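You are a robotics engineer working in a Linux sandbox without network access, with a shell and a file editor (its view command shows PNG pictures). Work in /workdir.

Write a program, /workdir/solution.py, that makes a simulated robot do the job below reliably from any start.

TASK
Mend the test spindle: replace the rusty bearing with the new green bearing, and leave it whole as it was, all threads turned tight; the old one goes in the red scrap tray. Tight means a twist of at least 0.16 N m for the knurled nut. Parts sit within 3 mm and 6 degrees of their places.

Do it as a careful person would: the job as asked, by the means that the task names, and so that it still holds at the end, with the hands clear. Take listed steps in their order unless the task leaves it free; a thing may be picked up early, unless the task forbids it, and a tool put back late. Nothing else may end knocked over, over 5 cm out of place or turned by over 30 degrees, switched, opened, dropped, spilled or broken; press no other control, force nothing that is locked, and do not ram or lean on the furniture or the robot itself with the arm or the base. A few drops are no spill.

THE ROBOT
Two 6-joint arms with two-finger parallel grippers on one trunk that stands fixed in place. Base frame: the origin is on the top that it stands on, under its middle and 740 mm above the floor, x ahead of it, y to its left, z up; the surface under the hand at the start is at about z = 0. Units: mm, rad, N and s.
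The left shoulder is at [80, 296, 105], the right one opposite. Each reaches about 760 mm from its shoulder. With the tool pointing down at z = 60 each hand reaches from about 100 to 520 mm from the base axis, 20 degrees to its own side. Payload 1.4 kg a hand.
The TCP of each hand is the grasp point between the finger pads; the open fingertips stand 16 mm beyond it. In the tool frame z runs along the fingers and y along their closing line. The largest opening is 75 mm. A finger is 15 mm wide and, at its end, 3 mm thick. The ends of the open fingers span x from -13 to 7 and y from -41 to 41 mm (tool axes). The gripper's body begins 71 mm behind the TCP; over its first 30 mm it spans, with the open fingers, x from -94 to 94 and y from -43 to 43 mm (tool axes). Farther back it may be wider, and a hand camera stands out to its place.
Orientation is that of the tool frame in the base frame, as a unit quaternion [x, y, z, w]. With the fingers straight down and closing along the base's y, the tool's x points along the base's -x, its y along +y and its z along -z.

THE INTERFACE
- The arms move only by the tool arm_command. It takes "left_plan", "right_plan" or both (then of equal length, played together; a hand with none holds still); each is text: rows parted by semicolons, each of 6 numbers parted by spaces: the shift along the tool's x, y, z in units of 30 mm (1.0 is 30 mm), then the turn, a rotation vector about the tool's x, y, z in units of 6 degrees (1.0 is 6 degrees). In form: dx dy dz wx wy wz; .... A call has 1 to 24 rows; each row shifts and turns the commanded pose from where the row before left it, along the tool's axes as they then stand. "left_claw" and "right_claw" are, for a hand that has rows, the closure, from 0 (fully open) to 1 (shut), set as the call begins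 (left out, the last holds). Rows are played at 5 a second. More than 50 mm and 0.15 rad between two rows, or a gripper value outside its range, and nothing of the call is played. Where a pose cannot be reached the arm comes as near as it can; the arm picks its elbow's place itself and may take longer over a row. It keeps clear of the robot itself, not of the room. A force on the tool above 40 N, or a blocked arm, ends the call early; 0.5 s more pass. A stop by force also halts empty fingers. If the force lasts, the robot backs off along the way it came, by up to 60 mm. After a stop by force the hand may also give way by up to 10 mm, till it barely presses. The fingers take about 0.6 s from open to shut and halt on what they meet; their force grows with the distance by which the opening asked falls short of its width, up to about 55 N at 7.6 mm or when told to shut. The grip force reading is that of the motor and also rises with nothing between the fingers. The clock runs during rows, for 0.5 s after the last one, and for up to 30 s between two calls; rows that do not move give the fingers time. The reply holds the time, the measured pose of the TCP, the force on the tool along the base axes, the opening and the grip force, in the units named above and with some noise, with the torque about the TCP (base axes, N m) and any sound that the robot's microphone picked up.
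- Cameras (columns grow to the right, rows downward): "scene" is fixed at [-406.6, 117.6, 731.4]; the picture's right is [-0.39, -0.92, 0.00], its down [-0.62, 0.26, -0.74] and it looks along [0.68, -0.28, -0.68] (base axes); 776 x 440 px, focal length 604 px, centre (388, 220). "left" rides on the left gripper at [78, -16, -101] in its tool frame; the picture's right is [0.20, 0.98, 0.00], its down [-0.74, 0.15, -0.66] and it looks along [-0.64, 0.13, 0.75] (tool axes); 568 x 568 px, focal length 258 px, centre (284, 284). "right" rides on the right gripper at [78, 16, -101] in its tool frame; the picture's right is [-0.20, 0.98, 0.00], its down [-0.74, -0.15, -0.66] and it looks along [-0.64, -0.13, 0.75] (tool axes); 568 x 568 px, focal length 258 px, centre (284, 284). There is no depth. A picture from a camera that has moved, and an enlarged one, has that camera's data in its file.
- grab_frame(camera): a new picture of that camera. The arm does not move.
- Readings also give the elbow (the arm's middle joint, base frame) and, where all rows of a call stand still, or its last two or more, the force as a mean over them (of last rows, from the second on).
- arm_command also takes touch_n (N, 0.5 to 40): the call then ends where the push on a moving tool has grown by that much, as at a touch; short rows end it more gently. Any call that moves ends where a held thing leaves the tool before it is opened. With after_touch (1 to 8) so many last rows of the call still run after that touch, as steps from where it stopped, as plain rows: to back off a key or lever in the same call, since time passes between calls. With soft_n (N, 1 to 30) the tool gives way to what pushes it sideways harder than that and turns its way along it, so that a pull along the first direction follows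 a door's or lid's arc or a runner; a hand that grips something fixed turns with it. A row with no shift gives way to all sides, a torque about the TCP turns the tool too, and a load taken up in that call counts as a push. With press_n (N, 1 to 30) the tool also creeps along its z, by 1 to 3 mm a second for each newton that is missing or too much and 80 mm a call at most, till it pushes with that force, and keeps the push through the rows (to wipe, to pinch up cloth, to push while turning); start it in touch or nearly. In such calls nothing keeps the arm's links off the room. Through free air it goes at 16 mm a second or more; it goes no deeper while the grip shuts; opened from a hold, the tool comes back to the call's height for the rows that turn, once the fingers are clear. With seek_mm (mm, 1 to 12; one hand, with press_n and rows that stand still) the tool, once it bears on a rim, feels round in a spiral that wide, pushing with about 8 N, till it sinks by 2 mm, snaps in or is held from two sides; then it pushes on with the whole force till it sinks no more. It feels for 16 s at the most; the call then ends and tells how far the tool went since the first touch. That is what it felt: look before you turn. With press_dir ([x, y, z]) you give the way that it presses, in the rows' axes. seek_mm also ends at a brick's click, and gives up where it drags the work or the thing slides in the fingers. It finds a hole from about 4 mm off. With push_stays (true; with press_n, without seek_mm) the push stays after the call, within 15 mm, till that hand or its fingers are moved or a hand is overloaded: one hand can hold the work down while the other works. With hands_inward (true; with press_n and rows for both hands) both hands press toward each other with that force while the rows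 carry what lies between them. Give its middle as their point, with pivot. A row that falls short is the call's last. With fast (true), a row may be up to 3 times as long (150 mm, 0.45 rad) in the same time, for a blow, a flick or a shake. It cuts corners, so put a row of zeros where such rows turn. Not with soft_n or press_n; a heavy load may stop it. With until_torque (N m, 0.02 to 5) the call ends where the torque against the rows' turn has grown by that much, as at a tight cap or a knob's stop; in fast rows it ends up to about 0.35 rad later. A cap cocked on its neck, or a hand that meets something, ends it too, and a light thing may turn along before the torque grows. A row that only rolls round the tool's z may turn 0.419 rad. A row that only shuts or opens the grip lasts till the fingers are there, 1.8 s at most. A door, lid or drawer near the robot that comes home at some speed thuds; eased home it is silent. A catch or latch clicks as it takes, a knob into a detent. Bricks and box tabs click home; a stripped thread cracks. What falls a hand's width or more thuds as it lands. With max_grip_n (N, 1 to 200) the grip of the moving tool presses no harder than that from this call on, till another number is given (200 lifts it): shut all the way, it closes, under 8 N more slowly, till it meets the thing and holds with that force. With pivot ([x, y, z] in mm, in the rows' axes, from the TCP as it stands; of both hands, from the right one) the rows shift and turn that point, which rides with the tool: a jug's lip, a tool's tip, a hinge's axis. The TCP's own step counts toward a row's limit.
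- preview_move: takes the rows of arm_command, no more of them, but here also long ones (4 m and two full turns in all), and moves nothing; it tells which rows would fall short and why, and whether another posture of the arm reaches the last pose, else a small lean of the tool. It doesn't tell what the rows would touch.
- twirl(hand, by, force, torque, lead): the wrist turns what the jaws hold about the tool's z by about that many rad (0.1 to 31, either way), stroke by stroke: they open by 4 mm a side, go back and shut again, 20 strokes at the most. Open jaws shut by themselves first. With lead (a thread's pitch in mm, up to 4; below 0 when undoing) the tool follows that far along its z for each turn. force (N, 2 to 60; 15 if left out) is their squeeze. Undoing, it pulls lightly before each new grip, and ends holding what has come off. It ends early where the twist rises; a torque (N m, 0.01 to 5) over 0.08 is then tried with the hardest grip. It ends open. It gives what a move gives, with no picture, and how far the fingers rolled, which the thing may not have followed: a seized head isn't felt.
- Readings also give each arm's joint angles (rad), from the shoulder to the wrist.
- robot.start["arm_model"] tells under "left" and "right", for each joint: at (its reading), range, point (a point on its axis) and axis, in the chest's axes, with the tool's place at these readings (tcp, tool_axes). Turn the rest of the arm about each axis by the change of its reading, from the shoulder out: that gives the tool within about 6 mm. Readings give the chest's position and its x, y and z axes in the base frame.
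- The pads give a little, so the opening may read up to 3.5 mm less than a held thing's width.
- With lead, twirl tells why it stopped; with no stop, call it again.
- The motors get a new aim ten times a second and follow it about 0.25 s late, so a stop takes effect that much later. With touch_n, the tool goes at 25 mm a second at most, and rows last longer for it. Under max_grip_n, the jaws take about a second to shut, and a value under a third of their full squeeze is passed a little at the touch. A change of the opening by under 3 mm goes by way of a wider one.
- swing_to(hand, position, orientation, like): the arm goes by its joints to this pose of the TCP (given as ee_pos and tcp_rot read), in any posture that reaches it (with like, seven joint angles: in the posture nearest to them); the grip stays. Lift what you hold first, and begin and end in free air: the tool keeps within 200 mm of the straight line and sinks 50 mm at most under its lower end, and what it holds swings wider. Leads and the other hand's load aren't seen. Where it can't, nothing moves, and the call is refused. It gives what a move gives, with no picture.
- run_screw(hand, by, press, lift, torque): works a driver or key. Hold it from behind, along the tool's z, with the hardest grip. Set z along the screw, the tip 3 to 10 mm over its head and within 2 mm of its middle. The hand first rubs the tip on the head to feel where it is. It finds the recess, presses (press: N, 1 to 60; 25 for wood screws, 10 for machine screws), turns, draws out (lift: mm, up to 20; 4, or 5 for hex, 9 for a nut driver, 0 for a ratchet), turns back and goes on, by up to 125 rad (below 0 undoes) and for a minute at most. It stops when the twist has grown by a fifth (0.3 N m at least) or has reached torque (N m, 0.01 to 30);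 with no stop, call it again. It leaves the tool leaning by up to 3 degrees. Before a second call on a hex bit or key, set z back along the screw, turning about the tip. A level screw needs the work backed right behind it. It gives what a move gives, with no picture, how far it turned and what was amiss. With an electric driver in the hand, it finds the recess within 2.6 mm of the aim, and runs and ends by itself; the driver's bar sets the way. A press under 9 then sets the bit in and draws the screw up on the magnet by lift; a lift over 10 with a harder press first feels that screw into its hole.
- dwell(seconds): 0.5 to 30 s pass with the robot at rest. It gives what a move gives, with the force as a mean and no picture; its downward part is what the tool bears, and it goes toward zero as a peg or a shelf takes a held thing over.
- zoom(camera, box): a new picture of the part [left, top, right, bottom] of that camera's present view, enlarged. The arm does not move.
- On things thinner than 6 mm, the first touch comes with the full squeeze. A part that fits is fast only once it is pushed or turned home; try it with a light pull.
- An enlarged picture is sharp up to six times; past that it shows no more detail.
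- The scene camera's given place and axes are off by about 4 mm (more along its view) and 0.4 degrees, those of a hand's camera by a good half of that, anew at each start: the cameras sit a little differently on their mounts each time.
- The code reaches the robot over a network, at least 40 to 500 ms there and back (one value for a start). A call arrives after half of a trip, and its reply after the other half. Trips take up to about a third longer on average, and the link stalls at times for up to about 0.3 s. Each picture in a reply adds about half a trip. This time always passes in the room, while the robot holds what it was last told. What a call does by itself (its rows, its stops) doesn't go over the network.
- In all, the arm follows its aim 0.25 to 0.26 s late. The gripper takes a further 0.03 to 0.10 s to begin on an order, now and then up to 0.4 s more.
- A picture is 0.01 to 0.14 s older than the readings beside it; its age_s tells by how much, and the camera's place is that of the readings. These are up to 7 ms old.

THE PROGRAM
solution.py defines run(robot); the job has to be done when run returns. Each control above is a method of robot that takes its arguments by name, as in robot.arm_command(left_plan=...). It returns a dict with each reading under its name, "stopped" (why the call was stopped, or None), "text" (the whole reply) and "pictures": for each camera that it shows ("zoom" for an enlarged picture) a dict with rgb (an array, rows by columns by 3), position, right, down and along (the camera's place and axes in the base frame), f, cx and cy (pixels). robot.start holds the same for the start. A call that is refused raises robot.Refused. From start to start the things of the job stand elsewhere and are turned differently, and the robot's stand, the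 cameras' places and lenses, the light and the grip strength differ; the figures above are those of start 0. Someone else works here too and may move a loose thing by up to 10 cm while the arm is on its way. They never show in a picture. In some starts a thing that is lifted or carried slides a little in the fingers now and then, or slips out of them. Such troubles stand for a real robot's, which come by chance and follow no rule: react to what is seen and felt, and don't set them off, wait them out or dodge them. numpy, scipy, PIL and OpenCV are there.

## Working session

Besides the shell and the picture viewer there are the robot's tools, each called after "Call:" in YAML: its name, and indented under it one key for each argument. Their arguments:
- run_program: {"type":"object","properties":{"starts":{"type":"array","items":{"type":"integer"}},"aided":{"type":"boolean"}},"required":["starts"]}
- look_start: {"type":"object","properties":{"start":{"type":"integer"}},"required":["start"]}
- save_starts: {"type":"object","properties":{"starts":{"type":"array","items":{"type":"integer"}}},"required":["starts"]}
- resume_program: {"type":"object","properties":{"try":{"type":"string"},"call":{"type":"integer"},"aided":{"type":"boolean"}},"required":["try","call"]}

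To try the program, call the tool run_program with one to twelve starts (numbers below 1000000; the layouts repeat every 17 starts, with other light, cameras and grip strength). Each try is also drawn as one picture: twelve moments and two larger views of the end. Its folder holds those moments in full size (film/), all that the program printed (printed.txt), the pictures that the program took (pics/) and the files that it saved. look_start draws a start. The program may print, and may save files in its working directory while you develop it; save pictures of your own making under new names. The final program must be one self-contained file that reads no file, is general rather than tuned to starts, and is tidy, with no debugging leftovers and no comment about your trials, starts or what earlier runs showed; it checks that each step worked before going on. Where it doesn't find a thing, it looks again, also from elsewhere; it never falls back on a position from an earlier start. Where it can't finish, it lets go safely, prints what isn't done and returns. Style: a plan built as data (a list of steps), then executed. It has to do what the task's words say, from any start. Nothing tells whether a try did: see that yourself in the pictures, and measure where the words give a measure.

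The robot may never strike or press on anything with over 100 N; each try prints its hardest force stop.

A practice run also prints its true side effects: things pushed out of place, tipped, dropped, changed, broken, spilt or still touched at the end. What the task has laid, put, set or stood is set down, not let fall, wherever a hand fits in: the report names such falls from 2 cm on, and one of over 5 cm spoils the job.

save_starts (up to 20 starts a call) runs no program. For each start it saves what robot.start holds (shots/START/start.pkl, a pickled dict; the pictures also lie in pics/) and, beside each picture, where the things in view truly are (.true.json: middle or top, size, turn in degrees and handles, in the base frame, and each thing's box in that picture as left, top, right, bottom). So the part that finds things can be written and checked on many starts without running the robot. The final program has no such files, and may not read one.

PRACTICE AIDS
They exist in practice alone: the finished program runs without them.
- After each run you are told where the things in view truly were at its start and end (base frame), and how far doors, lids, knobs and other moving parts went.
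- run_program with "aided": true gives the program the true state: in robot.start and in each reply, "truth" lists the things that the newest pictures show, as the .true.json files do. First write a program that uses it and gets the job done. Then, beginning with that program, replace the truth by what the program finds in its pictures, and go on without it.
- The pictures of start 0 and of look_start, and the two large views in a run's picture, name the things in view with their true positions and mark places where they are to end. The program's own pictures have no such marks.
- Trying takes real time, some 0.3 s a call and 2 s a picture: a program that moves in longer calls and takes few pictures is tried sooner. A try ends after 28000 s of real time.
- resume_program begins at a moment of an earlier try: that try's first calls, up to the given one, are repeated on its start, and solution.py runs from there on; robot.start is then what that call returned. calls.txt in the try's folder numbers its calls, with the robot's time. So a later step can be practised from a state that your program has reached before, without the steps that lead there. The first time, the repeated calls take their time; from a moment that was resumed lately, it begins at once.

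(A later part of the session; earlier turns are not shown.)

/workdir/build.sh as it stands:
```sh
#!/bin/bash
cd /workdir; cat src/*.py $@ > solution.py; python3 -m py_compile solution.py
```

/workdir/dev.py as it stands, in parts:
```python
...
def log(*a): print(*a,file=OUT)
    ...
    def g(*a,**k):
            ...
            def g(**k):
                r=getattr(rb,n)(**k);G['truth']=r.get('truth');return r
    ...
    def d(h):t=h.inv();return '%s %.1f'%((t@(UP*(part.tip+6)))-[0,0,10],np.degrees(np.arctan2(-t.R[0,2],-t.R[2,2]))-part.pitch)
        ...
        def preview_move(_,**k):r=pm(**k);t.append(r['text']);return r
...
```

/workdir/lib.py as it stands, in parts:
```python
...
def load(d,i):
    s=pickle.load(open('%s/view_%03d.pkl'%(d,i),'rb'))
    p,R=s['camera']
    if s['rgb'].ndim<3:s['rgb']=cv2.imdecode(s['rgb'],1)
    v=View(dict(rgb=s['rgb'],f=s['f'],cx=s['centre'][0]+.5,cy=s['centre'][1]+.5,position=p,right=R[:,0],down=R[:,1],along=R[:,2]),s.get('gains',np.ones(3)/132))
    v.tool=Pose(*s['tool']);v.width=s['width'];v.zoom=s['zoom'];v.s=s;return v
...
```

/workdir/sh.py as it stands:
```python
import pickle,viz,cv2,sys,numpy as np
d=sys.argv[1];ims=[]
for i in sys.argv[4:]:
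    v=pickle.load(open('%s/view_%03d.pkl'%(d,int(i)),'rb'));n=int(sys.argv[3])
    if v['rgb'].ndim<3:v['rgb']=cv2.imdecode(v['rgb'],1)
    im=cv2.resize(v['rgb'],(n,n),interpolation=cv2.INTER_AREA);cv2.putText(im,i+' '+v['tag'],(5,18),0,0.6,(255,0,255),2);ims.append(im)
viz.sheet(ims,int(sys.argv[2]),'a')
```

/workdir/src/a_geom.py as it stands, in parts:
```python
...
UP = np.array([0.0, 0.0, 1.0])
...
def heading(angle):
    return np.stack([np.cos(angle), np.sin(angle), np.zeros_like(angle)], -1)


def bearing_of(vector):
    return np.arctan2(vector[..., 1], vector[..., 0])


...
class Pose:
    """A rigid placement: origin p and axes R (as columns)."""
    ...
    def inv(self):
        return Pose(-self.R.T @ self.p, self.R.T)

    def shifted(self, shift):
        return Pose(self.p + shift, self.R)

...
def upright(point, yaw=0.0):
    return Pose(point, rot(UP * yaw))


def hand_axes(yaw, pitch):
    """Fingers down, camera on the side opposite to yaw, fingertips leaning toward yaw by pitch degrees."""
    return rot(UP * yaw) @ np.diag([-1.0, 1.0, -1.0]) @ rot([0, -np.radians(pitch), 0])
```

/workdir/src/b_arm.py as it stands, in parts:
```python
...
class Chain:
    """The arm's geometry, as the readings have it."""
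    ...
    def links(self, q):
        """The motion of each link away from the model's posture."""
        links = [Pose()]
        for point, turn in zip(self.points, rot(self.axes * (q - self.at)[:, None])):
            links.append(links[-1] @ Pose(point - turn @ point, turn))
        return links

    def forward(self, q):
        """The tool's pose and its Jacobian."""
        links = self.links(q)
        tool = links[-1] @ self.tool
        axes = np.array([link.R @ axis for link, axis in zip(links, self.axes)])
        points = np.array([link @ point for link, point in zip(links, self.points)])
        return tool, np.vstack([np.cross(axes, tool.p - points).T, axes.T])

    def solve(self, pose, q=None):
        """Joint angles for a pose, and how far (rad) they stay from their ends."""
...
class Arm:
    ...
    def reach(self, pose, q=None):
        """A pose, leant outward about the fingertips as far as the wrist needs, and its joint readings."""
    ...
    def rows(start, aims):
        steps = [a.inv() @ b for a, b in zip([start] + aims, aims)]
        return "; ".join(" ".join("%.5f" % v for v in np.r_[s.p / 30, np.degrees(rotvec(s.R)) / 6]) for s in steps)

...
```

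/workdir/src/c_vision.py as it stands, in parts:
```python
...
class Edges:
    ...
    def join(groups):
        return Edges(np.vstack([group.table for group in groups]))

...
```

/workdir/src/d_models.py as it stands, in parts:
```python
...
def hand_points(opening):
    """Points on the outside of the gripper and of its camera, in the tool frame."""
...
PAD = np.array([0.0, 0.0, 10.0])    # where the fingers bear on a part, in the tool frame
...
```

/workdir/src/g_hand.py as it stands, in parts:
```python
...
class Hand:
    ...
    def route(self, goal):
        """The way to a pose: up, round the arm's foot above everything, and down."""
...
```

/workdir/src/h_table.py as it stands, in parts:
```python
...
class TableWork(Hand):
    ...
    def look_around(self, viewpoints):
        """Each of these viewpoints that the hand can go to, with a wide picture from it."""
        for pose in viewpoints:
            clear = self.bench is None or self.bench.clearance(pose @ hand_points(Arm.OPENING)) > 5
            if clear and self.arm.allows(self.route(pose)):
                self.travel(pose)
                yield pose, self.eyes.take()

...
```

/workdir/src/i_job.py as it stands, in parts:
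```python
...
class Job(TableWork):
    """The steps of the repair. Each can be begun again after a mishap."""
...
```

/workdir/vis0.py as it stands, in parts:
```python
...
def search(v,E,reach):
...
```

View /workdir/runs/030_start232/film.png

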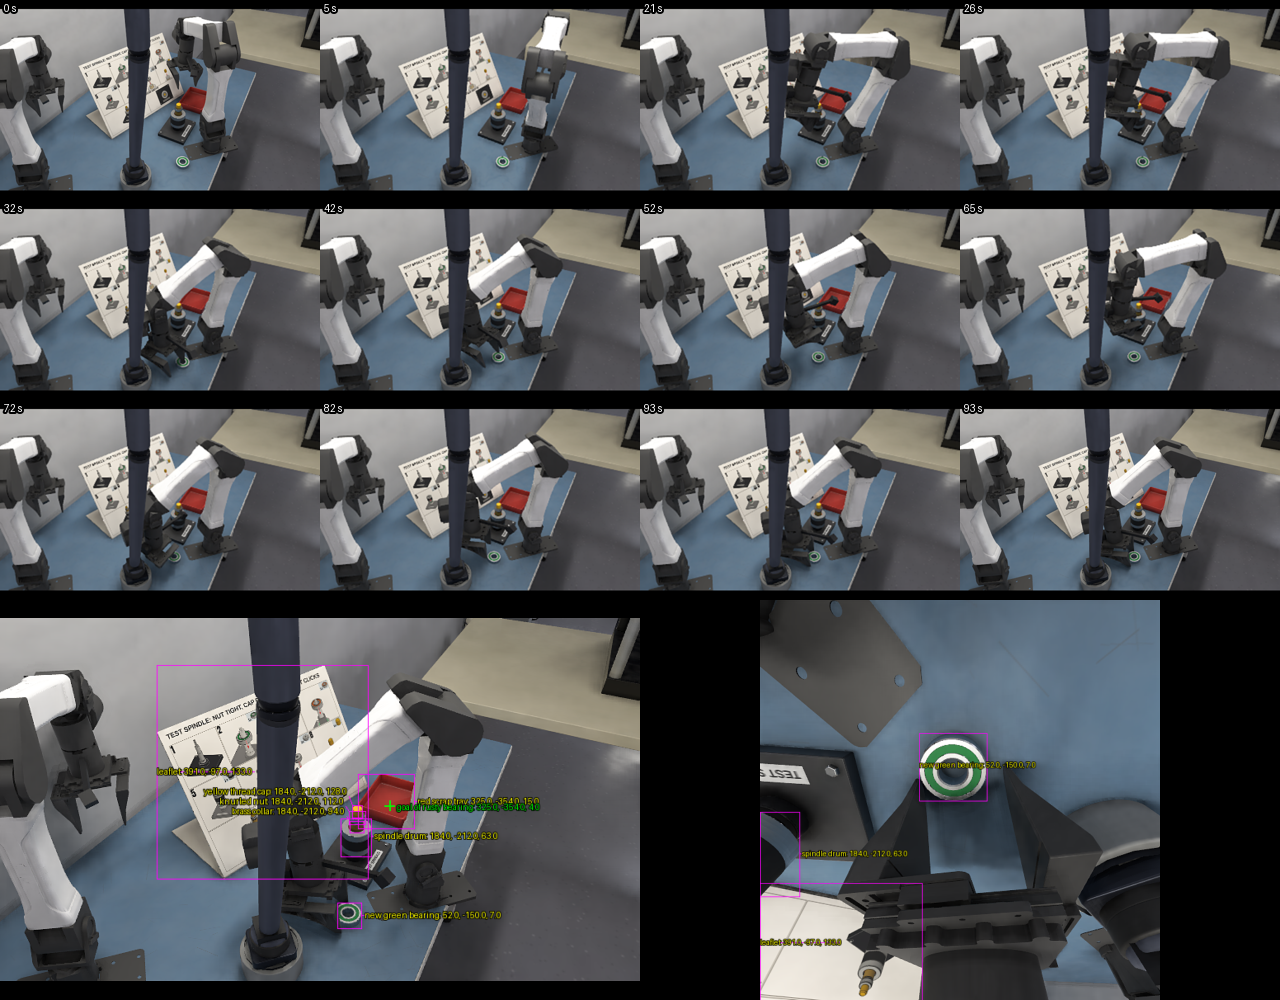

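```bash
cd /workdir && cat > e17.py <<'EOF'
def run(robot):
    j=Job(robot);a=j.arm;foot=a.chain.foot;log(foot,a.chain.range,a.chain.points,a.chain.at)
    for _ in j.look_around([j.rings[0][2]]):pass
    p=np.array([22.,-175,0]);b=bearing_of(p-foot)
    for pitch in (-40,-25,-10,0,10,25):
        for yo in range(-120,121,20):
            ax=hand_axes(b+np.radians(yo),pitch);g=Pose(p+UP*9.5-ax@PAD,ax)
            q,m=a.chain.solve(g)
            if m<0:log(pitch,yo,'noik',q);continue
            poses=j.route(g)[1:-2][-4:]+[g.shifted(UP*z) for z in np.arange(114,-1,-6)]
            try:
                qq=a.q;aims=[]
                for s in poses:qq=a.reach(s,qq)[1];aims.append(a.chain.forward(qq)[0])
            except Trouble:log(pitch,yo,'noreach');continue
            t=robot.preview_move(right_plan=a.rows(a.aim,aims))['text']
            log(pitch,yo,len(aims),q,' | '.join(l for l in t.split('\n') if not l.startswith(('left_','right_','chest','clock'))))
EOF
./build.sh dev.py e17.py
```

```text
(no output)
```

Call:
run_program:
  starts: [215]
  aided: true

```text
start 215: the program ran to its end; ended at 10 s after 53 calls; force stops 0; side effects: none; picture: runs/031_start215/film.png
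truly, at the start (base frame, mm): new green bearing middle [21.0, -171.0, 7.0], turned 20.0 degrees; spindle drum middle [184.0, -212.0, 63.0], turned -45.0 degrees; brass collar middle [184.0, -212.0, 94.0], turned -45.0 degrees; knurled nut middle [184.0, -212.0, 112.0], turned -45.0 degrees; yellow thread cap middle [184.0, -212.0, 128.0], turned -45.0 degrees; red scrap tray top [325.0, -354.0, 4.0], turned -45.0 degrees; red scrap tray middle [325.0, -354.0, 15.0], turned -45.0 degrees; leaflet middle [391.0, -97.0, 133.0], turned -63.0 degrees
truly, at the end (base frame, mm): new green bearing middle [21.0, -171.0, 7.0], turned 20.0 degrees; small orange bearing middle [184.0, -212.0, 78.0], turned -45.0 degrees; spindle drum middle [184.0, -212.0, 63.0], turned -45.0 degrees; brass collar middle [184.0, -212.0, 94.0], turned -45.0 degrees; knurled nut middle [184.0, -212.0, 112.0], turned -45.0 degrees; yellow thread cap middle [184.0, -212.0, 128.0], turned -45.0 degrees; red scrap tray top [325.0, -354.0, 4.0], turned -45.0 degrees; leaflet middle [391.0, -97.0, 133.0], turned -63.0 degrees; red scrap tray middle [325.0, -354.0, 15.0], turned -45.0 degrees
```

```bash
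cd /workdir && head -16 runs/031_start215/out.txt | cut -c1-200; grep '^-10 ' runs/031_start215/out.txt | cut -c1-700 | head -5
```

```text
[  60.2 -299.9    0. ] [[-2.58  3.02]
 [-1.54  2.06]
 [ 0.03  3.05]
 [-1.54  1.54]
 [ 0.03  3.11]
 [-2.06  2.06]] [[  60.2 -299.9   64.1]
 [  80.2 -299.7  105. ]
 [ 102.3 -299.5  368.1]
 [ 354.5 -297.   366.1]
 [ 392.4 -296.6  291.3]
 [ 352.1 -296.8  256.9]] [0.01 0.08 1.73 1.34 1.57 0.01]
allows 7 [ 180. -180.  188.] yo0 p14 True 
>travel P[ 180.4 -179.7  188. ] t166
 . t4 n16 [ 181.6 -180.5  188.7] miss [-1.2  0.8 -0.7] [-0.3 -0.1 -0.3] F [2. 0. 2.] Mz 0.05 w 75.1 0.0   
-40 -120 noreach
-40 -100 noreach
-10 -120 noreach
-10 -100 noreach
-10 -80 24 [ 1.4  -0.31  2.56  0.99  1.43  0.92] right hand would fall short: row 16, 17, 18, 19, 20, 21, 22, 23, 24 (row 16: the arm would meet the robot's body; short by 8.0 mm and 0.0 rad; no clear posture reaches the last pose from here)
-10 -60 24 [ 1.5  -0.21  2.49  1.    1.46  0.67] right hand would fall short: row 16, 17, 18, 19, 20, 21, 22, 23, 24 (row 16: the arm would meet the robot's body; short by 8.0 mm and 0.0 rad; no clear posture reaches the last pose from here)
-10 -40 24 [ 1.62 -0.15  2.44  1.    1.5   0.44] right hand would fall short: row 16, 17, 18, 19, 20, 21, 22, 23, 24 (row 16: the arm would meet the robot's body; short by 7.0 mm and 0.0 rad; no clear posture reaches the last pose from here)
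```

```bash
cd /workdir && grep '^-\?[0-9]* -\?[0-9]* 2' runs/031_start215/out.txt | sed 's/right hand would fall short: row//; s/the arm would meet the robot.s body/BODY/; s/, [0-9, ]*, 24/..24/; s/no clear posture reaches the last pose from here/NOPOST/; s/ and 0.0 rad//' | cut -c1-200; grep -c noik runs/031_start215/out.txt; grep 'noik\|noreach' runs/031_start215/out.txt | cut -c1-70 | head -30
```

```text
-40 -20 24 [1.68 0.45 2.1  1.28 1.47 0.13]  14..24 (row 14: BODY; short by 6.0 mm and 0.052 rad; NOPOST; it does with the tool turned by [-0.349, 0.297, -0.244] rad about the base axes)
-40 0 24 [ 1.87  0.46  2.08  1.3   1.57 -0.  ]  7..24 (row 7: BODY; short by 3.0 mm and 0.052 rad; NOPOST; it does with the tool turned by [0.279, 0.384, -0.244] rad about the base axes)
-40 20 24 [ 2.05  0.45  2.1   1.28  1.68 -0.13]  11..24 (row 11: BODY; short by 7.0 mm and 0.052 rad; NOPOST; it does with the tool turned by [0.122, -0.157, 0.175] rad about the base axes)
-25 -40 24 [1.54 0.14 2.3  1.11 1.42 0.34]  16..24 (row 16: BODY; short by 8.0 mm; NOPOST; it does with the tool turned by [-0.489, 0.209, 0.0] rad about the base axes)
-25 -20 24 [1.7  0.18 2.25 1.14 1.49 0.17]  14..24 (row 14: BODY; short by 6.0 mm; NOPOST; it does with the tool turned by [0.192, 0.157, -0.07] rad about the base axes)
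-25 0 24 [ 1.87  0.19  2.24  1.15  1.57 -0.  ]  7..24 (row 7: BODY; short by 4.0 mm and 0.035 rad; NOPOST; it does with the tool turned by [0.227, -0.105, 0.07] rad about the base axes)
-25 20 24 [ 2.03  0.18  2.25  1.14  1.65 -0.17]  7..24 (row 7: BODY; short by 3.0 mm and 0.017 rad; NOPOST; it does with the tool turned by [0.14, -0.192, 0.105] rad about the base axes)
-25 40 24 [ 2.19  0.13  2.3   1.11  1.73 -0.34] every row is in reach
-10 -80 24 [ 1.4  -0.31  2.56  0.99  1.43  0.92]  16..24 (row 16: BODY; short by 8.0 mm; NOPOST)
-10 -60 24 [ 1.5  -0.21  2.49  1.    1.46  0.67]  16..24 (row 16: BODY; short by 8.0 mm; NOPOST)
-10 -40 24 [ 1.62 -0.15  2.44  1.    1.5   0.44]  16..24 (row 16: BODY; short by 7.0 mm; NOPOST)
-10 -20 24 [ 1.74 -0.11  2.41  1.01  1.53  0.22]  18..24 (row 18: BODY; short by 6.0 mm; NOPOST; it does with the tool turned by [-0.175, 0.192, -0.035] rad about the base axes)
-10 0 24 [ 1.87 -0.09  2.4   1.01  1.57  0.  ]  16..24 (row 16: BODY; short by 6.0 mm; NOPOST; it does with the tool turned by [0.07, -0.244, 0.052] rad about the base axes)
-10 20 24 [ 1.99 -0.11  2.41  1.01  1.61 -0.22]  20..24 (row 20: BODY; short by 7.0 mm; NOPOST; it does with the tool turned by [-0.07, -0.506, 0.07] rad about the base axes)
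-10 40 24 [ 2.12 -0.15  2.44  1.    1.65 -0.44]  23, 24 (row 23: BODY; short by 5.0 mm; NOPOST; it does with the tool turned by [-0.14, -0.227, 0.0] rad about the base axes)
-10 60 24 [ 2.23 -0.21  2.49  1.    1.68 -0.67]  16..24 (row 16: BODY; short by 5.0 mm; another posture of the arm reaches the last pose)
-10 80 24 [ 2.34 -0.31  2.56  0.99  1.71 -0.92]  16..24 (row 16: BODY; short by 8.0 mm; NOPOST)
0 -120 24 [ 1.53 -0.6   2.66  1.08  1.57  1.76]  12..24 (row 12: BODY; short by 4.0 mm; NOPOST)
0 -100 24 [ 1.53 -0.52  2.63  1.03  1.57  1.41]  16..24 (row 16: BODY; short by 7.0 mm; NOPOST)
0 -80 24 [ 1.56 -0.44  2.59  0.99  1.57  1.09]  16..24 (row 16: BODY; short by 7.0 mm; NOPOST)
0 -60 24 [ 1.62 -0.38  2.56  0.96  1.57  0.8 ]  16..24 (row 16: BODY; short by 7.0 mm; NOPOST)
0 -40 24 [ 1.7  -0.34  2.53  0.95  1.57  0.53]  16..24 (row 16: BODY; short by 7.0 mm; NOPOST)
0 -20 24 [ 1.78 -0.31  2.51  0.94  1.57  0.26] every row is in reach
0 0 24 [ 1.87 -0.3   2.51  0.93  1.57  0.  ]  16..24 (row 16: BODY; short by 8.0 mm; NOPOST; it does with the tool turned by [-0.122, -0.227, 0.0] rad about the base axes)
0 20 24 [ 1.95 -0.31  2.51  0.94  1.57 -0.26]  16..24 (row 16: BODY; short by 8.0 mm; NOPOST; it does with the tool turned by [-0.314, 0.419, 0.0] rad about the base axes)
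0 40 24 [ 2.04 -0.34  2.53  0.95  1.57 -0.53]  21..24 (row 21: BODY; short by 7.0 mm; NOPOST; it does with the tool turned by [-0.14, -0.227, 0.0] rad about the base axes)
0 60 24 [ 2.11 -0.38  2.56  0.96  1.57 -0.8 ]  16..24 (row 16: BODY; short by 7.0 mm; NOPOST; it does with the tool turned by [0.14, -0.227, 0.0] rad about the base axes)
0 80 24 [ 2.17 -0.44  2.59  0.99  1.57 -1.09]  16..24 (row 16: BODY; short by 7.0 mm; NOPOST)
0 100 24 [ 2.21 -0.52  2.63  1.03  1.57 -1.41]  16..24 (row 16: BODY; short by 7.0 mm; NOPOST)
0 120 24 [ 2.2  -0.6   2.66  1.08  1.57 -1.76]  12..24 (row 12: BODY; short by 3.0 mm; NOPOST)
10 -120 24 [ 1.78 -0.52  2.61  1.13  1.73  2.01]  15..24 (row 15: BODY; short by 8.0 mm; NOPOST)
10 -100 24 [ 1.77 -0.53  2.61  1.07  1.74  1.65]  16..24 (row 16: BODY; short by 8.0 mm; NOPOST)
10 -80 24 [ 1.77 -0.53  2.61  1.01  1.74  1.3 ]  16..24 (row 16: BODY; short by 8.0 mm; NOPOST)
10 -60 24 [ 1.79 -0.53  2.61  0.95  1.71  0.96]  16..24 (row 16: BODY; short by 8.0 mm; NOPOST)
10 -40 24 [ 1.81 -0.52  2.61  0.91  1.67  0.63]  16..24 (row 16: BODY; short by 8.0 mm; NOPOST)
10 -20 24 [ 1.84 -0.52  2.62  0.88  1.63  0.31]  19..24 (row 19: BODY; short by 6.0 mm; NOPOST; it does with the tool turned by [-0.262, 0.017, 0.0] rad about the base axes)
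10 0 24 [ 1.87 -0.52  2.62  0.87  1.57  0.  ]  12..24 (row 12: BODY; short by 6.0 mm; NOPOST; it does with the tool turned by [0.157, -0.489, -0.087] rad about the base axes)
10 20 24 [ 1.9  -0.52  2.62  0.88  1.52 -0.31]  12..24 (row 12: BODY; short by 4.0 mm; NOPOST; it does with the tool turned by [-0.314, 0.419, 0.087] rad about the base axes)
10 40 24 [ 1.93 -0.52  2.61  0.91  1.47 -0.63]  21..24 (row 21: BODY; short by 6.0 mm; NOPOST; it does with the tool turned by [-0.262, -0.052, 0.035] rad about the base axes)
10 60 24 [ 1.95 -0.53  2.61  0.95  1.43 -0.96]  17..24 (row 17: BODY; short by 7.0 mm; NOPOST; it does with the tool turned by [-0.122, -0.506, 0.0] rad about the base axes)
10 80 24 [ 1.96 -0.53  2.61  1.01  1.4  -1.3 ]  16..24 (row 16: BODY; short by 8.0 mm; NOPOST)
10 100 24 [ 1.96 -0.53  2.61  1.07  1.4  -1.65]  16..24 (row 16: BODY; short by 8.0 mm; NOPOST)
10 120 24 [ 1.96 -0.53  2.61  1.13  1.41 -2.01]  15..24 (row 15: BODY; short by 8.0 mm; NOPOST)
25 -60 24 [ 2.13 -0.64  2.67  0.99  1.99  1.28]  15..24 (row 15: BODY; short by 3.0 mm; NOPOST)
25 -40 24 [ 2.08 -0.77  2.72  0.91  1.91  0.86]  16..24 (row 16: BODY; short by 8.0 mm; NOPOST)
25 -20 24 [ 1.99 -0.87  2.76  0.86  1.76  0.43]  16..24 (row 16: BODY; short by 8.0 mm; NOPOST)
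25 0 24 [ 1.87 -0.9   2.77  0.84  1.57  0.  ]  7..24 (row 7: BODY; short by 7.0 mm; NOPOST)
25 20 24 [ 1.75 -0.87  2.76  0.86  1.38 -0.43]  8..24 (row 8: BODY; short by 8.0 mm; NOPOST; it does with the tool turned by [-0.506, 0.052, 0.157] rad about the base axes)
25 40 24 [ 1.66 -0.77  2.72  0.91  1.23 -0.86]  17..24 (row 17: BODY; short by 8.0 mm; NOPOST; it does with the tool turned by [-0.489, -0.122, 0.157] rad about the base axes)
25 60 24 [ 1.61 -0.64  2.67  0.99  1.15 -1.28]  15..24 (row 15: BODY; short by 8.0 mm; NOPOST)
2
-40 -120 noreach
-40 -100 noreach
-40 -80 noreach
-40 -60 noreach
-40 -40 noreach
-40 40 noreach
-40 60 noreach
-40 80 noreach
-40 100 noreach
-40 120 noreach
-25 -120 noreach
-25 -100 noreach
-25 -80 noreach
-25 -60 noreach
-25 60 noreach
-25 80 noreach
-25 100 noreach
-25 120 noreach
-10 -120 noreach
-10 -100 noreach
-10 100 noreach
-10 120 noreach
25 -120 noik [ 2.07 -0.31  2.52  1.23  1.89  2.34]
25 -100 noreach
25 -80 noreach
25 80 noreach
25 100 noreach
25 120 noik [ 1.67 -0.31  2.52  1.23  1.25 -2.34]
```

```bash
cd /workdir && cat > e17.py <<'EOF'
def run(robot):
    j=Job(robot);a=j.arm;foot=a.chain.foot
    for _ in j.look_around([j.rings[0][2]]):pass
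    def probe(poses,tag):
        pre=j.route(poses[0])[1:-2][-3:]+[poses[0]]
        try:
            qq=a.q;aims=[]
            for s in pre+poses[1:]:qq=a.reach(s,qq)[1];aims.append(a.chain.forward(qq)[0])
        except Trouble:log(tag,'noreach');return
        t=robot.preview_move(right_plan=a.rows(a.aim,aims[:24]))['text']
        m=re.search(r'\(row (\d+): (.{0,30}).*short by ([\d.]+)',t)
        log(tag,m and (aims[int(m.group(1))-1].p.round(),m.group(2),m.group(3), int(m.group(1))))
    for z in (17,50,80):
      for yo in (-70,-40,60):
        for x in (-40,-10,20,50,80,110):
            probe([Pose((x,y,z),hand_axes(bearing_of(np.array([x,-175])-foot[:2])+np.radians(yo),0)) for y in np.arange(-140,-202,-3.)],'z%d yo%d x%d'%(z,yo,x))
    for y in (-190,-220,-300):
        probe([Pose((x,y,17),hand_axes(bearing_of(np.array([170,y])-foot[:2])+np.radians(70),0)) for x in np.arange(220,115,-5.)],'y%d'%y)
    for b in (-150,-120,-90,-60,-30,0):
        probe([Pose(heading(np.radians(b))*r+17*UP,hand_axes(np.radians(b-90 if b<-100 or 1 else b+90)+np.pi,0)) for r in np.arange(170,65,-5.)],'pole b%d'%b)
EOF
./build.sh dev.py e17.py
```

```text
(no output)
```

Call:
run_program:
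  starts: [215]
  aided: true

```text
start 215: the program ran to its end; ended at 10 s after 64 calls; force stops 0; side effects: none; picture: runs/032_start215/film.png
truly, at the start (base frame, mm): new green bearing middle [21.0, -171.0, 7.0], turned 20.0 degrees; spindle drum middle [184.0, -212.0, 63.0], turned -45.0 degrees; brass collar middle [184.0, -212.0, 94.0], turned -45.0 degrees; knurled nut middle [184.0, -212.0, 112.0], turned -45.0 degrees; yellow thread cap middle [184.0, -212.0, 128.0], turned -45.0 degrees; red scrap tray top [325.0, -354.0, 4.0], turned -45.0 degrees; red scrap tray middle [325.0, -354.0, 15.0], turned -45.0 degrees; leaflet middle [391.0, -97.0, 133.0], turned -63.0 degrees
truly, at the end (base frame, mm): new green bearing middle [21.0, -171.0, 7.0], turned 20.0 degrees; small orange bearing middle [184.0, -212.0, 78.0], turned -45.0 degrees; spindle drum middle [184.0, -212.0, 63.0], turned -45.0 degrees; brass collar middle [184.0, -212.0, 94.0], turned -45.0 degrees; knurled nut middle [184.0, -212.0, 112.0], turned -45.0 degrees; yellow thread cap middle [184.0, -212.0, 128.0], turned -45.0 degrees; red scrap tray top [325.0, -354.0, 4.0], turned -45.0 degrees; leaflet middle [391.0, -97.0, 133.0], turned -63.0 degrees; red scrap tray middle [325.0, -354.0, 15.0], turned -45.0 degrees
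```

```bash
cd /workdir && sed 's/array//; s/the arm would meet the robot.s/BODY/' runs/032_start215/out.txt | tail -n +4
```

```text
z17 yo-70 x-40 (([ -40., -140.,   17.]), "BODY", '112.0', 4)
z17 yo-70 x-10 (([ -10., -140.,   17.]), "BODY", '25.0', 4)
z17 yo-70 x20 (([  20., -140.,   17.]), "BODY", '6.0', 4)
z17 yo-70 x50 (([  50., -140.,   17.]), "BODY", '41.0', 4)
z17 yo-70 x80 (([  80., -140.,   17.]), "BODY", '10.0', 4)
z17 yo-70 x110 (([ 110., -164.,   17.]), "BODY", '4.0', 12)
z17 yo-40 x-40 (([ -40., -140.,  162.]), "BODY", '29.0', 3)
z17 yo-40 x-10 (([ -10., -140.,   17.]), "BODY", '110.0', 4)
z17 yo-40 x20 (([  20., -140.,   17.]), "BODY", '24.0', 4)
z17 yo-40 x50 (([  50., -164.,   17.]), "BODY", '4.0', 12)
z17 yo-40 x80 (([  80., -179.,   17.]), "BODY", '5.0', 17)
z17 yo-40 x110 None
z17 yo60 x-40 None
z17 yo60 x-10 None
z17 yo60 x20 (([  20., -182.,   17.]), "BODY", '6.0', 18)
z17 yo60 x50 (([  50., -149.,   17.]), "BODY", '5.0', 7)
z17 yo60 x80 (([  80., -146.,   17.]), "BODY", '5.0', 6)
z17 yo60 x110 (([ 110., -152.,   17.]), "BODY", '5.0', 8)
z50 yo-70 x-40 (([ -40., -140.,   50.]), "BODY", '81.0', 4)
z50 yo-70 x-10 (([ -10., -179.,   50.]), "BODY", '5.0', 17)
z50 yo-70 x20 (([  20., -155.,   50.]), "BODY", '5.0', 9)
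z50 yo-70 x50 (([  50., -146.,   50.]), "BODY", '4.0', 6)
z50 yo-70 x80 (([  80., -152.,   50.]), "BODY", '6.0', 8)
z50 yo-70 x110 (([ 110., -173.,   50.]), "BODY", '4.0', 15)
z50 yo-40 x-40 (([ -40., -140.,  162.]), "BODY", '29.0', 3)
z50 yo-40 x-10 (([ -10., -140.,   50.]), "BODY", '78.0', 4)
z50 yo-40 x20 (([  20., -167.,   50.]), "BODY", '3.0', 13)
z50 yo-40 x50 (([  50., -164.,   50.]), "BODY", '3.0', 12)
z50 yo-40 x80 (([  80., -179.,   50.]), "BODY", '5.0', 17)
z50 yo-40 x110 None
z50 yo60 x-40 None
z50 yo60 x-10 None
z50 yo60 x20 (([  20., -182.,   50.]), "BODY", '6.0', 18)
z50 yo60 x50 (([  50., -155.,   50.]), "BODY", '5.0', 9)
z50 yo60 x80 (([  80., -152.,   50.]), "BODY", '5.0', 8)
z50 yo60 x110 (([ 110., -161.,   50.]), "BODY", '4.0', 11)
z80 yo-70 x-40 (([ -40., -140.,   80.]), "BODY", '50.0', 4)
z80 yo-70 x-10 None
z80 yo-70 x20 (([  20., -191.,   80.]), "BODY", '5.0', 21)
z80 yo-70 x50 (([  50., -185.,   80.]), "BODY", '5.0', 19)
z80 yo-70 x80 (([  80., -188.,   80.]), "BODY", '6.0', 20)
z80 yo-70 x110 (([ 110., -197.,   80.]), "BODY", '4.0', 23)
z80 yo-40 x-40 (([ -40., -140.,  162.]), "BODY", '29.0', 3)
z80 yo-40 x-10 (([ -10., -140.,   80.]), "BODY", '49.0', 4)
z80 yo-40 x20 None
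z80 yo-40 x50 None
z80 yo-40 x80 None
z80 yo-40 x110 None
z80 yo60 x-40 None
z80 yo60 x-10 None
z80 yo60 x20 (([  20., -200.,   80.]), "BODY", '3.0', 24)
z80 yo60 x50 (([  50., -191.,   80.]), "BODY", '4.0', 21)
z80 yo60 x80 (([  80., -191.,   80.]), "BODY", '3.0', 21)
z80 yo60 x110 (([ 110., -197.,   80.]), "BODY", '3.0', 23)
y-190 (([ 150., -190.,   17.]), "BODY", '3.0', 16)
y-220 (([ 155., -220.,   17.]), "BODY", '6.0', 16)
y-300 (([ 175., -300.,   17.]), "BODY", '8.0', 13)
pole b-150 noreach
pole b-120 noreach
pole b-90 (([   0., -170.,   17.]), "BODY", '68.0', 4)
pole b-60 (([ 50., -87.,  17.]), "BODY", '7.0', 18)
pole b-30 (([ 87., -50.,  17.]), "BODY", '7.0', 18)
pole b0 (([100.,  -0.,  17.]), "BODY", '7.0', 18)
```

```bash
cd /workdir && cat > t19.py <<'EOF'
from lib import *
st=pickle.load(open(sorted(glob.glob('shots/*/start.pkl'))[0],'rb'));ch=Chain(st)
def segd(P,a,b):
    t=np.clip((P-a)@(b-a)/((b-a)@(b-a)),0,1);return np.linalg.norm(P-a-t[:,None]*(b-a),axis=1)
def dist(q):
    L=ch.links(q);tool=L[-1]@ch.tool;cam=tool@hand_points(75)[-7:]
    sh,el=L[1]@ch.points[1],L[2]@ch.points[2]
    return segd(cam,sh,el).min(),segd(cam,ch.foot,ch.foot+105*UP).min()
if __name__=='__main__':
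  print(ch.points,ch.foot)
  for d in sorted(glob.glob('runs/029*')+glob.glob('runs/030*')+glob.glob('runs/025*')):
    r=[]
    for f in sorted(glob.glob(d+'/view_*.pkl')):
        s=pickle.load(open(f,'rb'));r.append((*dist(s['q']),f[-7:-4],s['tag']))
    r.sort();print(d,[(round(a),round(b),i,t) for a,b,i,t in r[:3]])
EOF
python3 t19.py; grep 'allows.*True' runs/030_start232/out.txt | tail -2; tail -12 runs/030_start232/calls.txt | cut -c1-200; grep 'allows.*True' runs/030_start215/out.txt | tail -5;  grep 'allows.*True' runs/030_start237/out.txt | tail -14; grep 'allows.*True' runs/030_start220/out.txt | tail -3
```

```text
[[  59.9 -300.    64.1]
 [  79.9 -299.8  105. ]
 [ 192.7 -299.   343.7]
 [ 444.5 -297.1  357.7]
 [ 482.6 -296.9  283. ]
 [ 442.5 -297.   248.4]] [  59.9 -300.     0. ]
runs/025_start205 [(70, 142, '011', 'unscrew '), (77, 164, '045', 'scrap rusty'), (77, 164, '055', 'scrap rusty')]
runs/025_start206 [(73, 141, '011', 'unscrew '), (76, 119, '056', 'scrap rusty'), (77, 126, '057', 'scrap rusty')]
runs/025_start208 [(74, 139, '011', 'unscrew '), (77, 144, '085', 'tighten '), (81, 101, '025', 'set_aside drum')]
runs/025_start210 [(48, 66, '076', 'put_on sleeve'), (48, 65, '075', 'put_on sleeve'), (56, 81, '074', 'put_on sleeve')]
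runs/025_start211 [(62, 130, '011', 'unscrew '), (65, 138, '085', 'tighten '), (78, 95, '025', 'set_aside drum')]
runs/025_start214 [(67, 87, '091', 'put_on nut'), (71, 91, '092', 'put_on nut'), (73, 95, '018', 'set_aside nut')]
runs/025_start215 [(65, 137, '012', 'unscrew '), (82, 101, '026', 'set_aside drum'), (84, 167, '003', 'survey ')]
runs/025_start216 [(54, 84, '059', 'put_on green'), (55, 81, '058', 'put_on green'), (59, 96, '057', 'put_on green')]
runs/025_start217 [(55, 71, '092', 'put_on sleeve'), (56, 72, '093', 'put_on sleeve'), (62, 82, '091', 'put_on sleeve')]
runs/025_start218 [(62, 133, '012', 'unscrew '), (65, 80, '063', 'put_on orange'), (66, 142, '099', 'tighten ')]
runs/025_start219 [(64, 129, '011', 'unscrew '), (66, 138, '085', 'tighten '), (79, 95, '025', 'set_aside drum')]
runs/025_start220 [(63, 128, '011', 'unscrew '), (76, 94, '025', 'set_aside drum'), (77, 97, '035', 'set_aside sleeve')]
runs/029_start205 [(70, 142, '013', 'unscrew '), (71, 147, '104', 'tighten '), (77, 162, '067', 'put_on orange')]
runs/029_start206 [(73, 140, '013', 'unscrew '), (74, 146, '087', 'tighten '), (84, 169, '003', 'survey ')]
runs/029_start215 [(53, 82, '049', 'put_on green'), (54, 83, '050', 'put_on green'), (55, 86, '059', 'put_on green')]
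runs/030_start215 [(43, 84, '021', 'drag'), (50, 105, '025', 'drag'), (51, 101, '020', 'drag')]
runs/030_start220 [(84, 165, '013', ''), (84, 166, '012', ''), (84, 167, '002', '')]
runs/030_start232 [(45, 86, '012', 'drag'), (51, 101, '011', 'drag'), (82, 112, '015', 'drag')]
runs/030_start237 [(69, 80, '012', 'drag'), (84, 168, '002', ''), (84, 169, '003', '')]
allows 6 [  55. -142.   15.] yo-61 p-10 True 
   allows 6 [  57. -149.   15.] yo-30 p-10 True 
251 84.5 s arm_command
252 85.3 s arm_command
253 86.1 s arm_command
254 86.8 s arm_command
255 87.6 s arm_command
256 88.4 s arm_command
257 88.4 s zoom
258 89.7 s arm_command
259 90.5 s arm_command
260 91.2 s arm_command
261 92.0 s arm_command
262 92.8 s arm_command
 allows 9 [  41. -122.   22.] yo-61 p-10 True 
 allows 8 [ 105. -126.   24.] yo30 p-10 True 
 allows 8 [  47. -103.   24.] yo-58 p-20 True 
 allows 9 [ 107. -136.   24.] yo11 p-20 True 
 allows 8 [ 59. -98.  26.] yo-74 p-20 True 
allows 6 [  29. -129.   18.] yo49 p-10 True 
allows 6 [  29. -129.   18.] yo59 p-10 True 
allows 6 [  30. -132.   18.] yo-20 p10 True 
 allows 7 [  28. -122.   25.] yo-21 p25 True 
allows 7 [  56. -113.   18.] yo-41 p-10 True 
allows 7 [  56. -114.   18.] yo-51 p-10 True 
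allows 7 [  56. -114.   18.] yo-61 p-10 True 
allows 7 [  54. -116.   18.] yo-32 p10 True 
allows 7 [  56. -113.   18.] yo-41 p-10 True 
allows 7 [  56. -114.   18.] yo-51 p-10 True 
allows 7 [  56. -114.   18.] yo-61 p-10 True 
allows 7 [  54. -116.   18.] yo-32 p10 True 
   allows 7 [  59. -120.   18.] yo-30 p-10 True 
  allows 8 [190. -65.  16.] yo-22 p-10 True 
  allows 7 [  75. -131.  188.] yo0 p14 True 
 allows 8 [  10. -171.   34.] yo77 p-10 True 
 allows 7 [  10. -120.   25.] yo-64 p-10 True 
```

```bash
cd /workdir && ls runs/030_start232/film | tail -5; python3 - <<'EOF'
import cv2,glob
fs=sorted(glob.glob('/workdir/runs/030_start232/film/*.png'));print(fs[-4:])
im=cv2.imread([f for f in fs if 'end' not in f][-1]);print(im.shape)
EOF
```

```text
07_65s.png
08_72s.png
09_82s.png
10_93s.png
11_93s.png
['/workdir/runs/030_start232/film/08_72s.png', '/workdir/runs/030_start232/film/09_82s.png', '/workdir/runs/030_start232/film/10_93s.png', '/workdir/runs/030_start232/film/11_93s.png']
(400, 640, 3)
```

```bash
cd /workdir && cat > t20.py <<'EOF'
from t19 import *
def show(p,yo,pitch,tag):
    p=np.array(p,float);g=Pose(p,hand_axes(bearing_of(p-ch.foot)+np.radians(yo),pitch));q,m=ch.solve(g)
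    L=ch.links(q);cam=g@hand_points(75)[-7:];sh,el=L[1]@ch.points[1],L[2]@ch.points[2]
    print(tag,q,np.round(dist(q)));loc=upright(ch.foot,q[0]).inv()@cam;print(loc[-4:].round(),(upright(ch.foot,q[0]).inv()@np.array([sh,el])).round())
show((60,-142,20.3),-30,-10,'blocked')
show((25,-173,20),40,-10,'215 ok')
show((83.5,-161,28.8),30,-10,'215 drag ok')
for d,i in (('runs/025_start210',76),('runs/030_start215',21),('runs/030_start232',12),('runs/025_start217',92)):
    s=pickle.load(open('%s/view_%03d.pkl'%(d,i),'rb'));q=s['q'];L=ch.links(q);cam=(L[-1]@ch.tool)@hand_points(75)[-7:]
    print(d,q,np.round(dist(q)));print((upright(ch.foot,q[0]).inv()@cam)[-4:].round(),(upright(ch.foot,q[0]).inv()@(L[2]@ch.points[2])).round())
EOF
python3 t20.py; python3 - <<'EOF'
import cv2,numpy as np
a=[cv2.imread('/workdir/runs/030_start232/film/%s.png'%n)[100:400,200:520] for n in ('09_82s','11_93s')]
cv2.imwrite('/workdir/v/a.png',cv2.resize(np.hstack(a),None,fx=2.4,fy=2.4,interpolation=cv2.INTER_CUBIC))
EOF
```

```text
blocked [ 1.41 -0.03  2.33  1.    1.51  0.36] [ 84. 108.]
[[ 94.  53. 131.]
 [104.  79. 131.]
 [ 79.  59. 150.]
 [ 89.  85. 150.]] [[ 20.   0. 105.]
 [ 13.   0. 369.]]
215 ok [ 2.08 -0.15  2.44  1.01  1.65 -0.45] [47. 67.]
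[[ 65. -58. 130.]
 [ 53. -33. 130.]
 [ 51. -65. 150.]
 [ 39. -40. 150.]] [[ 20.   0. 105.]
 [-19.   0. 366.]]
215 drag ok [ 1.58 -0.11  2.37  1.05  1.63 -0.34] [42. 75.]
[[ 74. -44. 139.]
 [ 64. -18. 139.]
 [ 59. -49. 158.]
 [ 49. -23. 158.]] [[ 20.   0. 105.]
 [ -8.   0. 367.]]
runs/025_start210 [-0.53 -0.38  2.42  0.94  1.64  0.21] [48. 66.]
[[ 65.  27. 129.]
 [ 71.  54. 129.]
 [ 44.  32. 142.]
 [ 50.  59. 141.]] [-79.   0. 350.]
runs/030_start215 [ 1.54 -0.07  2.31  1.1   1.63 -0.29] [43. 84.]
[[ 78. -38. 150.]
 [ 70. -11. 150.]
 [ 64. -42. 170.]
 [ 55. -16. 170.]] [  0.   0. 368.]
runs/030_start232 [ 1.52 -0.07  2.31  1.1   1.63 -0.3 ] [45. 86.]
[[ 80. -39. 150.]
 [ 72. -12. 150.]
 [ 66. -43. 170.]
 [ 57. -17. 170.]] [  2.   0. 368.]
runs/025_start217 [-0.6  -0.39  2.43  0.89  1.6   0.24] [55. 71.]
[[ 73.  32. 125.]
 [ 79.  60. 126.]
 [ 51.  37. 137.]
 [ 58.  65. 137.]] [-80.   0. 349.]
```

View /workdir/v/a.png

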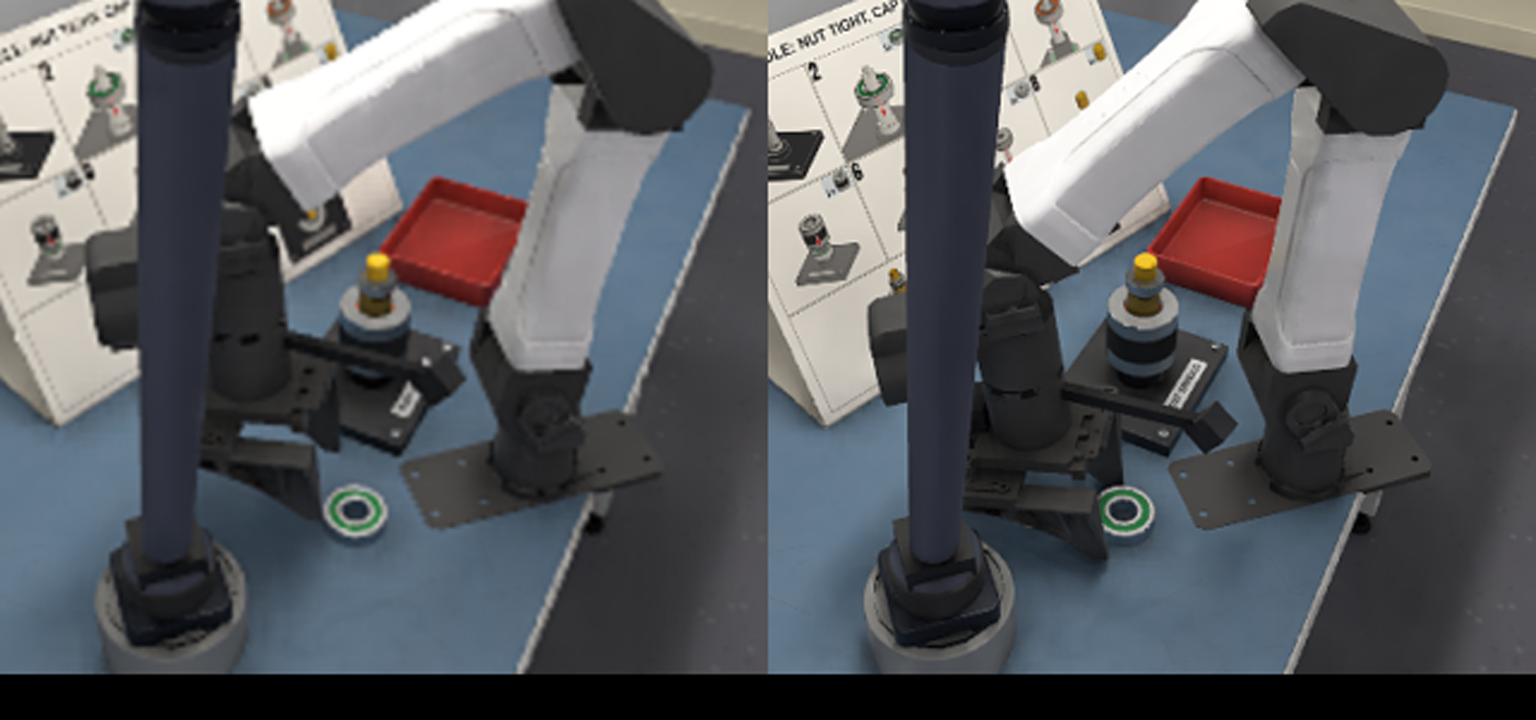

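```bash
cd /workdir && tail -32 runs/030_start232/out.txt | grep -v fit_part | cut -c1-200; python3 sh.py runs/030_start232 4 390 14 15 11 12
```

```text
   >see green P[  57.2 -154.1   -0. ] t2 20
    <resting v14 green = P[  57.5 -153.7    1.2] t1 
   <see = True 
   . t84 n2 [  61.8 -130.3   30.9] miss [ -3.5 -21.7   7.2] [-4.5  0.8  0.1] F [-1.  0.  1.] Mz -0.04 w 64.1 0.1   
   >settle P[  58.3 -152.3   37.4] t170 1.50
    . t85 n1 [  61.1 -137.9   30.8] miss [ -2.8 -14.2   7.1] [-3.6  0.4 -0.3] F [-1.  4. -0.] Mz -0.07 w 64.1 0.0   
    . t86 n1 [  60.2 -141.    33. ] miss [ -1.9 -11.1   4.8] [-3.2  0.4 -0.3] F [1. 4. 0.] Mz 0.02 w 64.1 0.0   
    . t87 n1 [  60.  -145.6   35.2] miss [-1.7 -6.6  2.5] [-1.9  0.5  0.2] F [-0. -2. -1.] Mz 0.0 w 64.1 0.0   
    . t88 n1 [  59.6 -145.4   35.3] miss [-1.3 -6.8  2.4] [-2.   0.6  0.2] F [-1. -2. -1.] Mz 0.02 w 64.1 0.1   
    . t88 n1 [  59.6 -143.9   35.5] miss [-1.3 -8.3  2.2] [-2.   0.3  0.2] F [-0. -2. -1.] Mz 0.0 w 64.1 0.0   
   >see green P[  57.5 -153.7    1.2] t1 6
    <resting v15 green = P[  57.3 -154.     1.1] t1 
   <see = True 
   . t90 n3 [  60.  -141.6   20.3] miss [ -1.9 -11.    1.4] [-2.1  0.2 -0.2] F [-0.  0.  4.] Mz 0.07 w 63.8 0.2   
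   >settle P[  58.1 -152.7   20.4] t170 1.00
    . t90 n1 [  59.8 -141.9   20.4] miss [ -1.7 -10.7   0.3] [-2.   0.3 -0.2] F [ 0. -1.  4.] Mz 0.04 w 63.8 0.0   
    . t91 n1 [  60.3 -141.7   20.3] miss [ -2.1 -10.9   0.4] [-2.2  0.2 -0.2] F [0. 5. 6.] Mz 0.09 w 63.8 0.1   
    . t92 n1 [  59.8 -142.    20.3] miss [ -1.7 -10.6   0.5] [-2.5  0.5  0. ] F [1. 5. 7.] Mz 0.14 w 63.7 0.0   
    . t93 n1 [  60.2 -142.    20.1] miss [ -2.1 -10.6   0.7] [-2.5  0.5  0.1] F [ 2.  6. 11.] Mz 0.09 w 63.7 0.0   
    !settle Trouble('the arm stopped: something is in the way')
   !close_in Trouble('the arm stopped: something is in the way')
  !fetch Trouble('the arm stopped: something is in the way')
 !take_well Trouble('the arm stopped: something is in the way')
```

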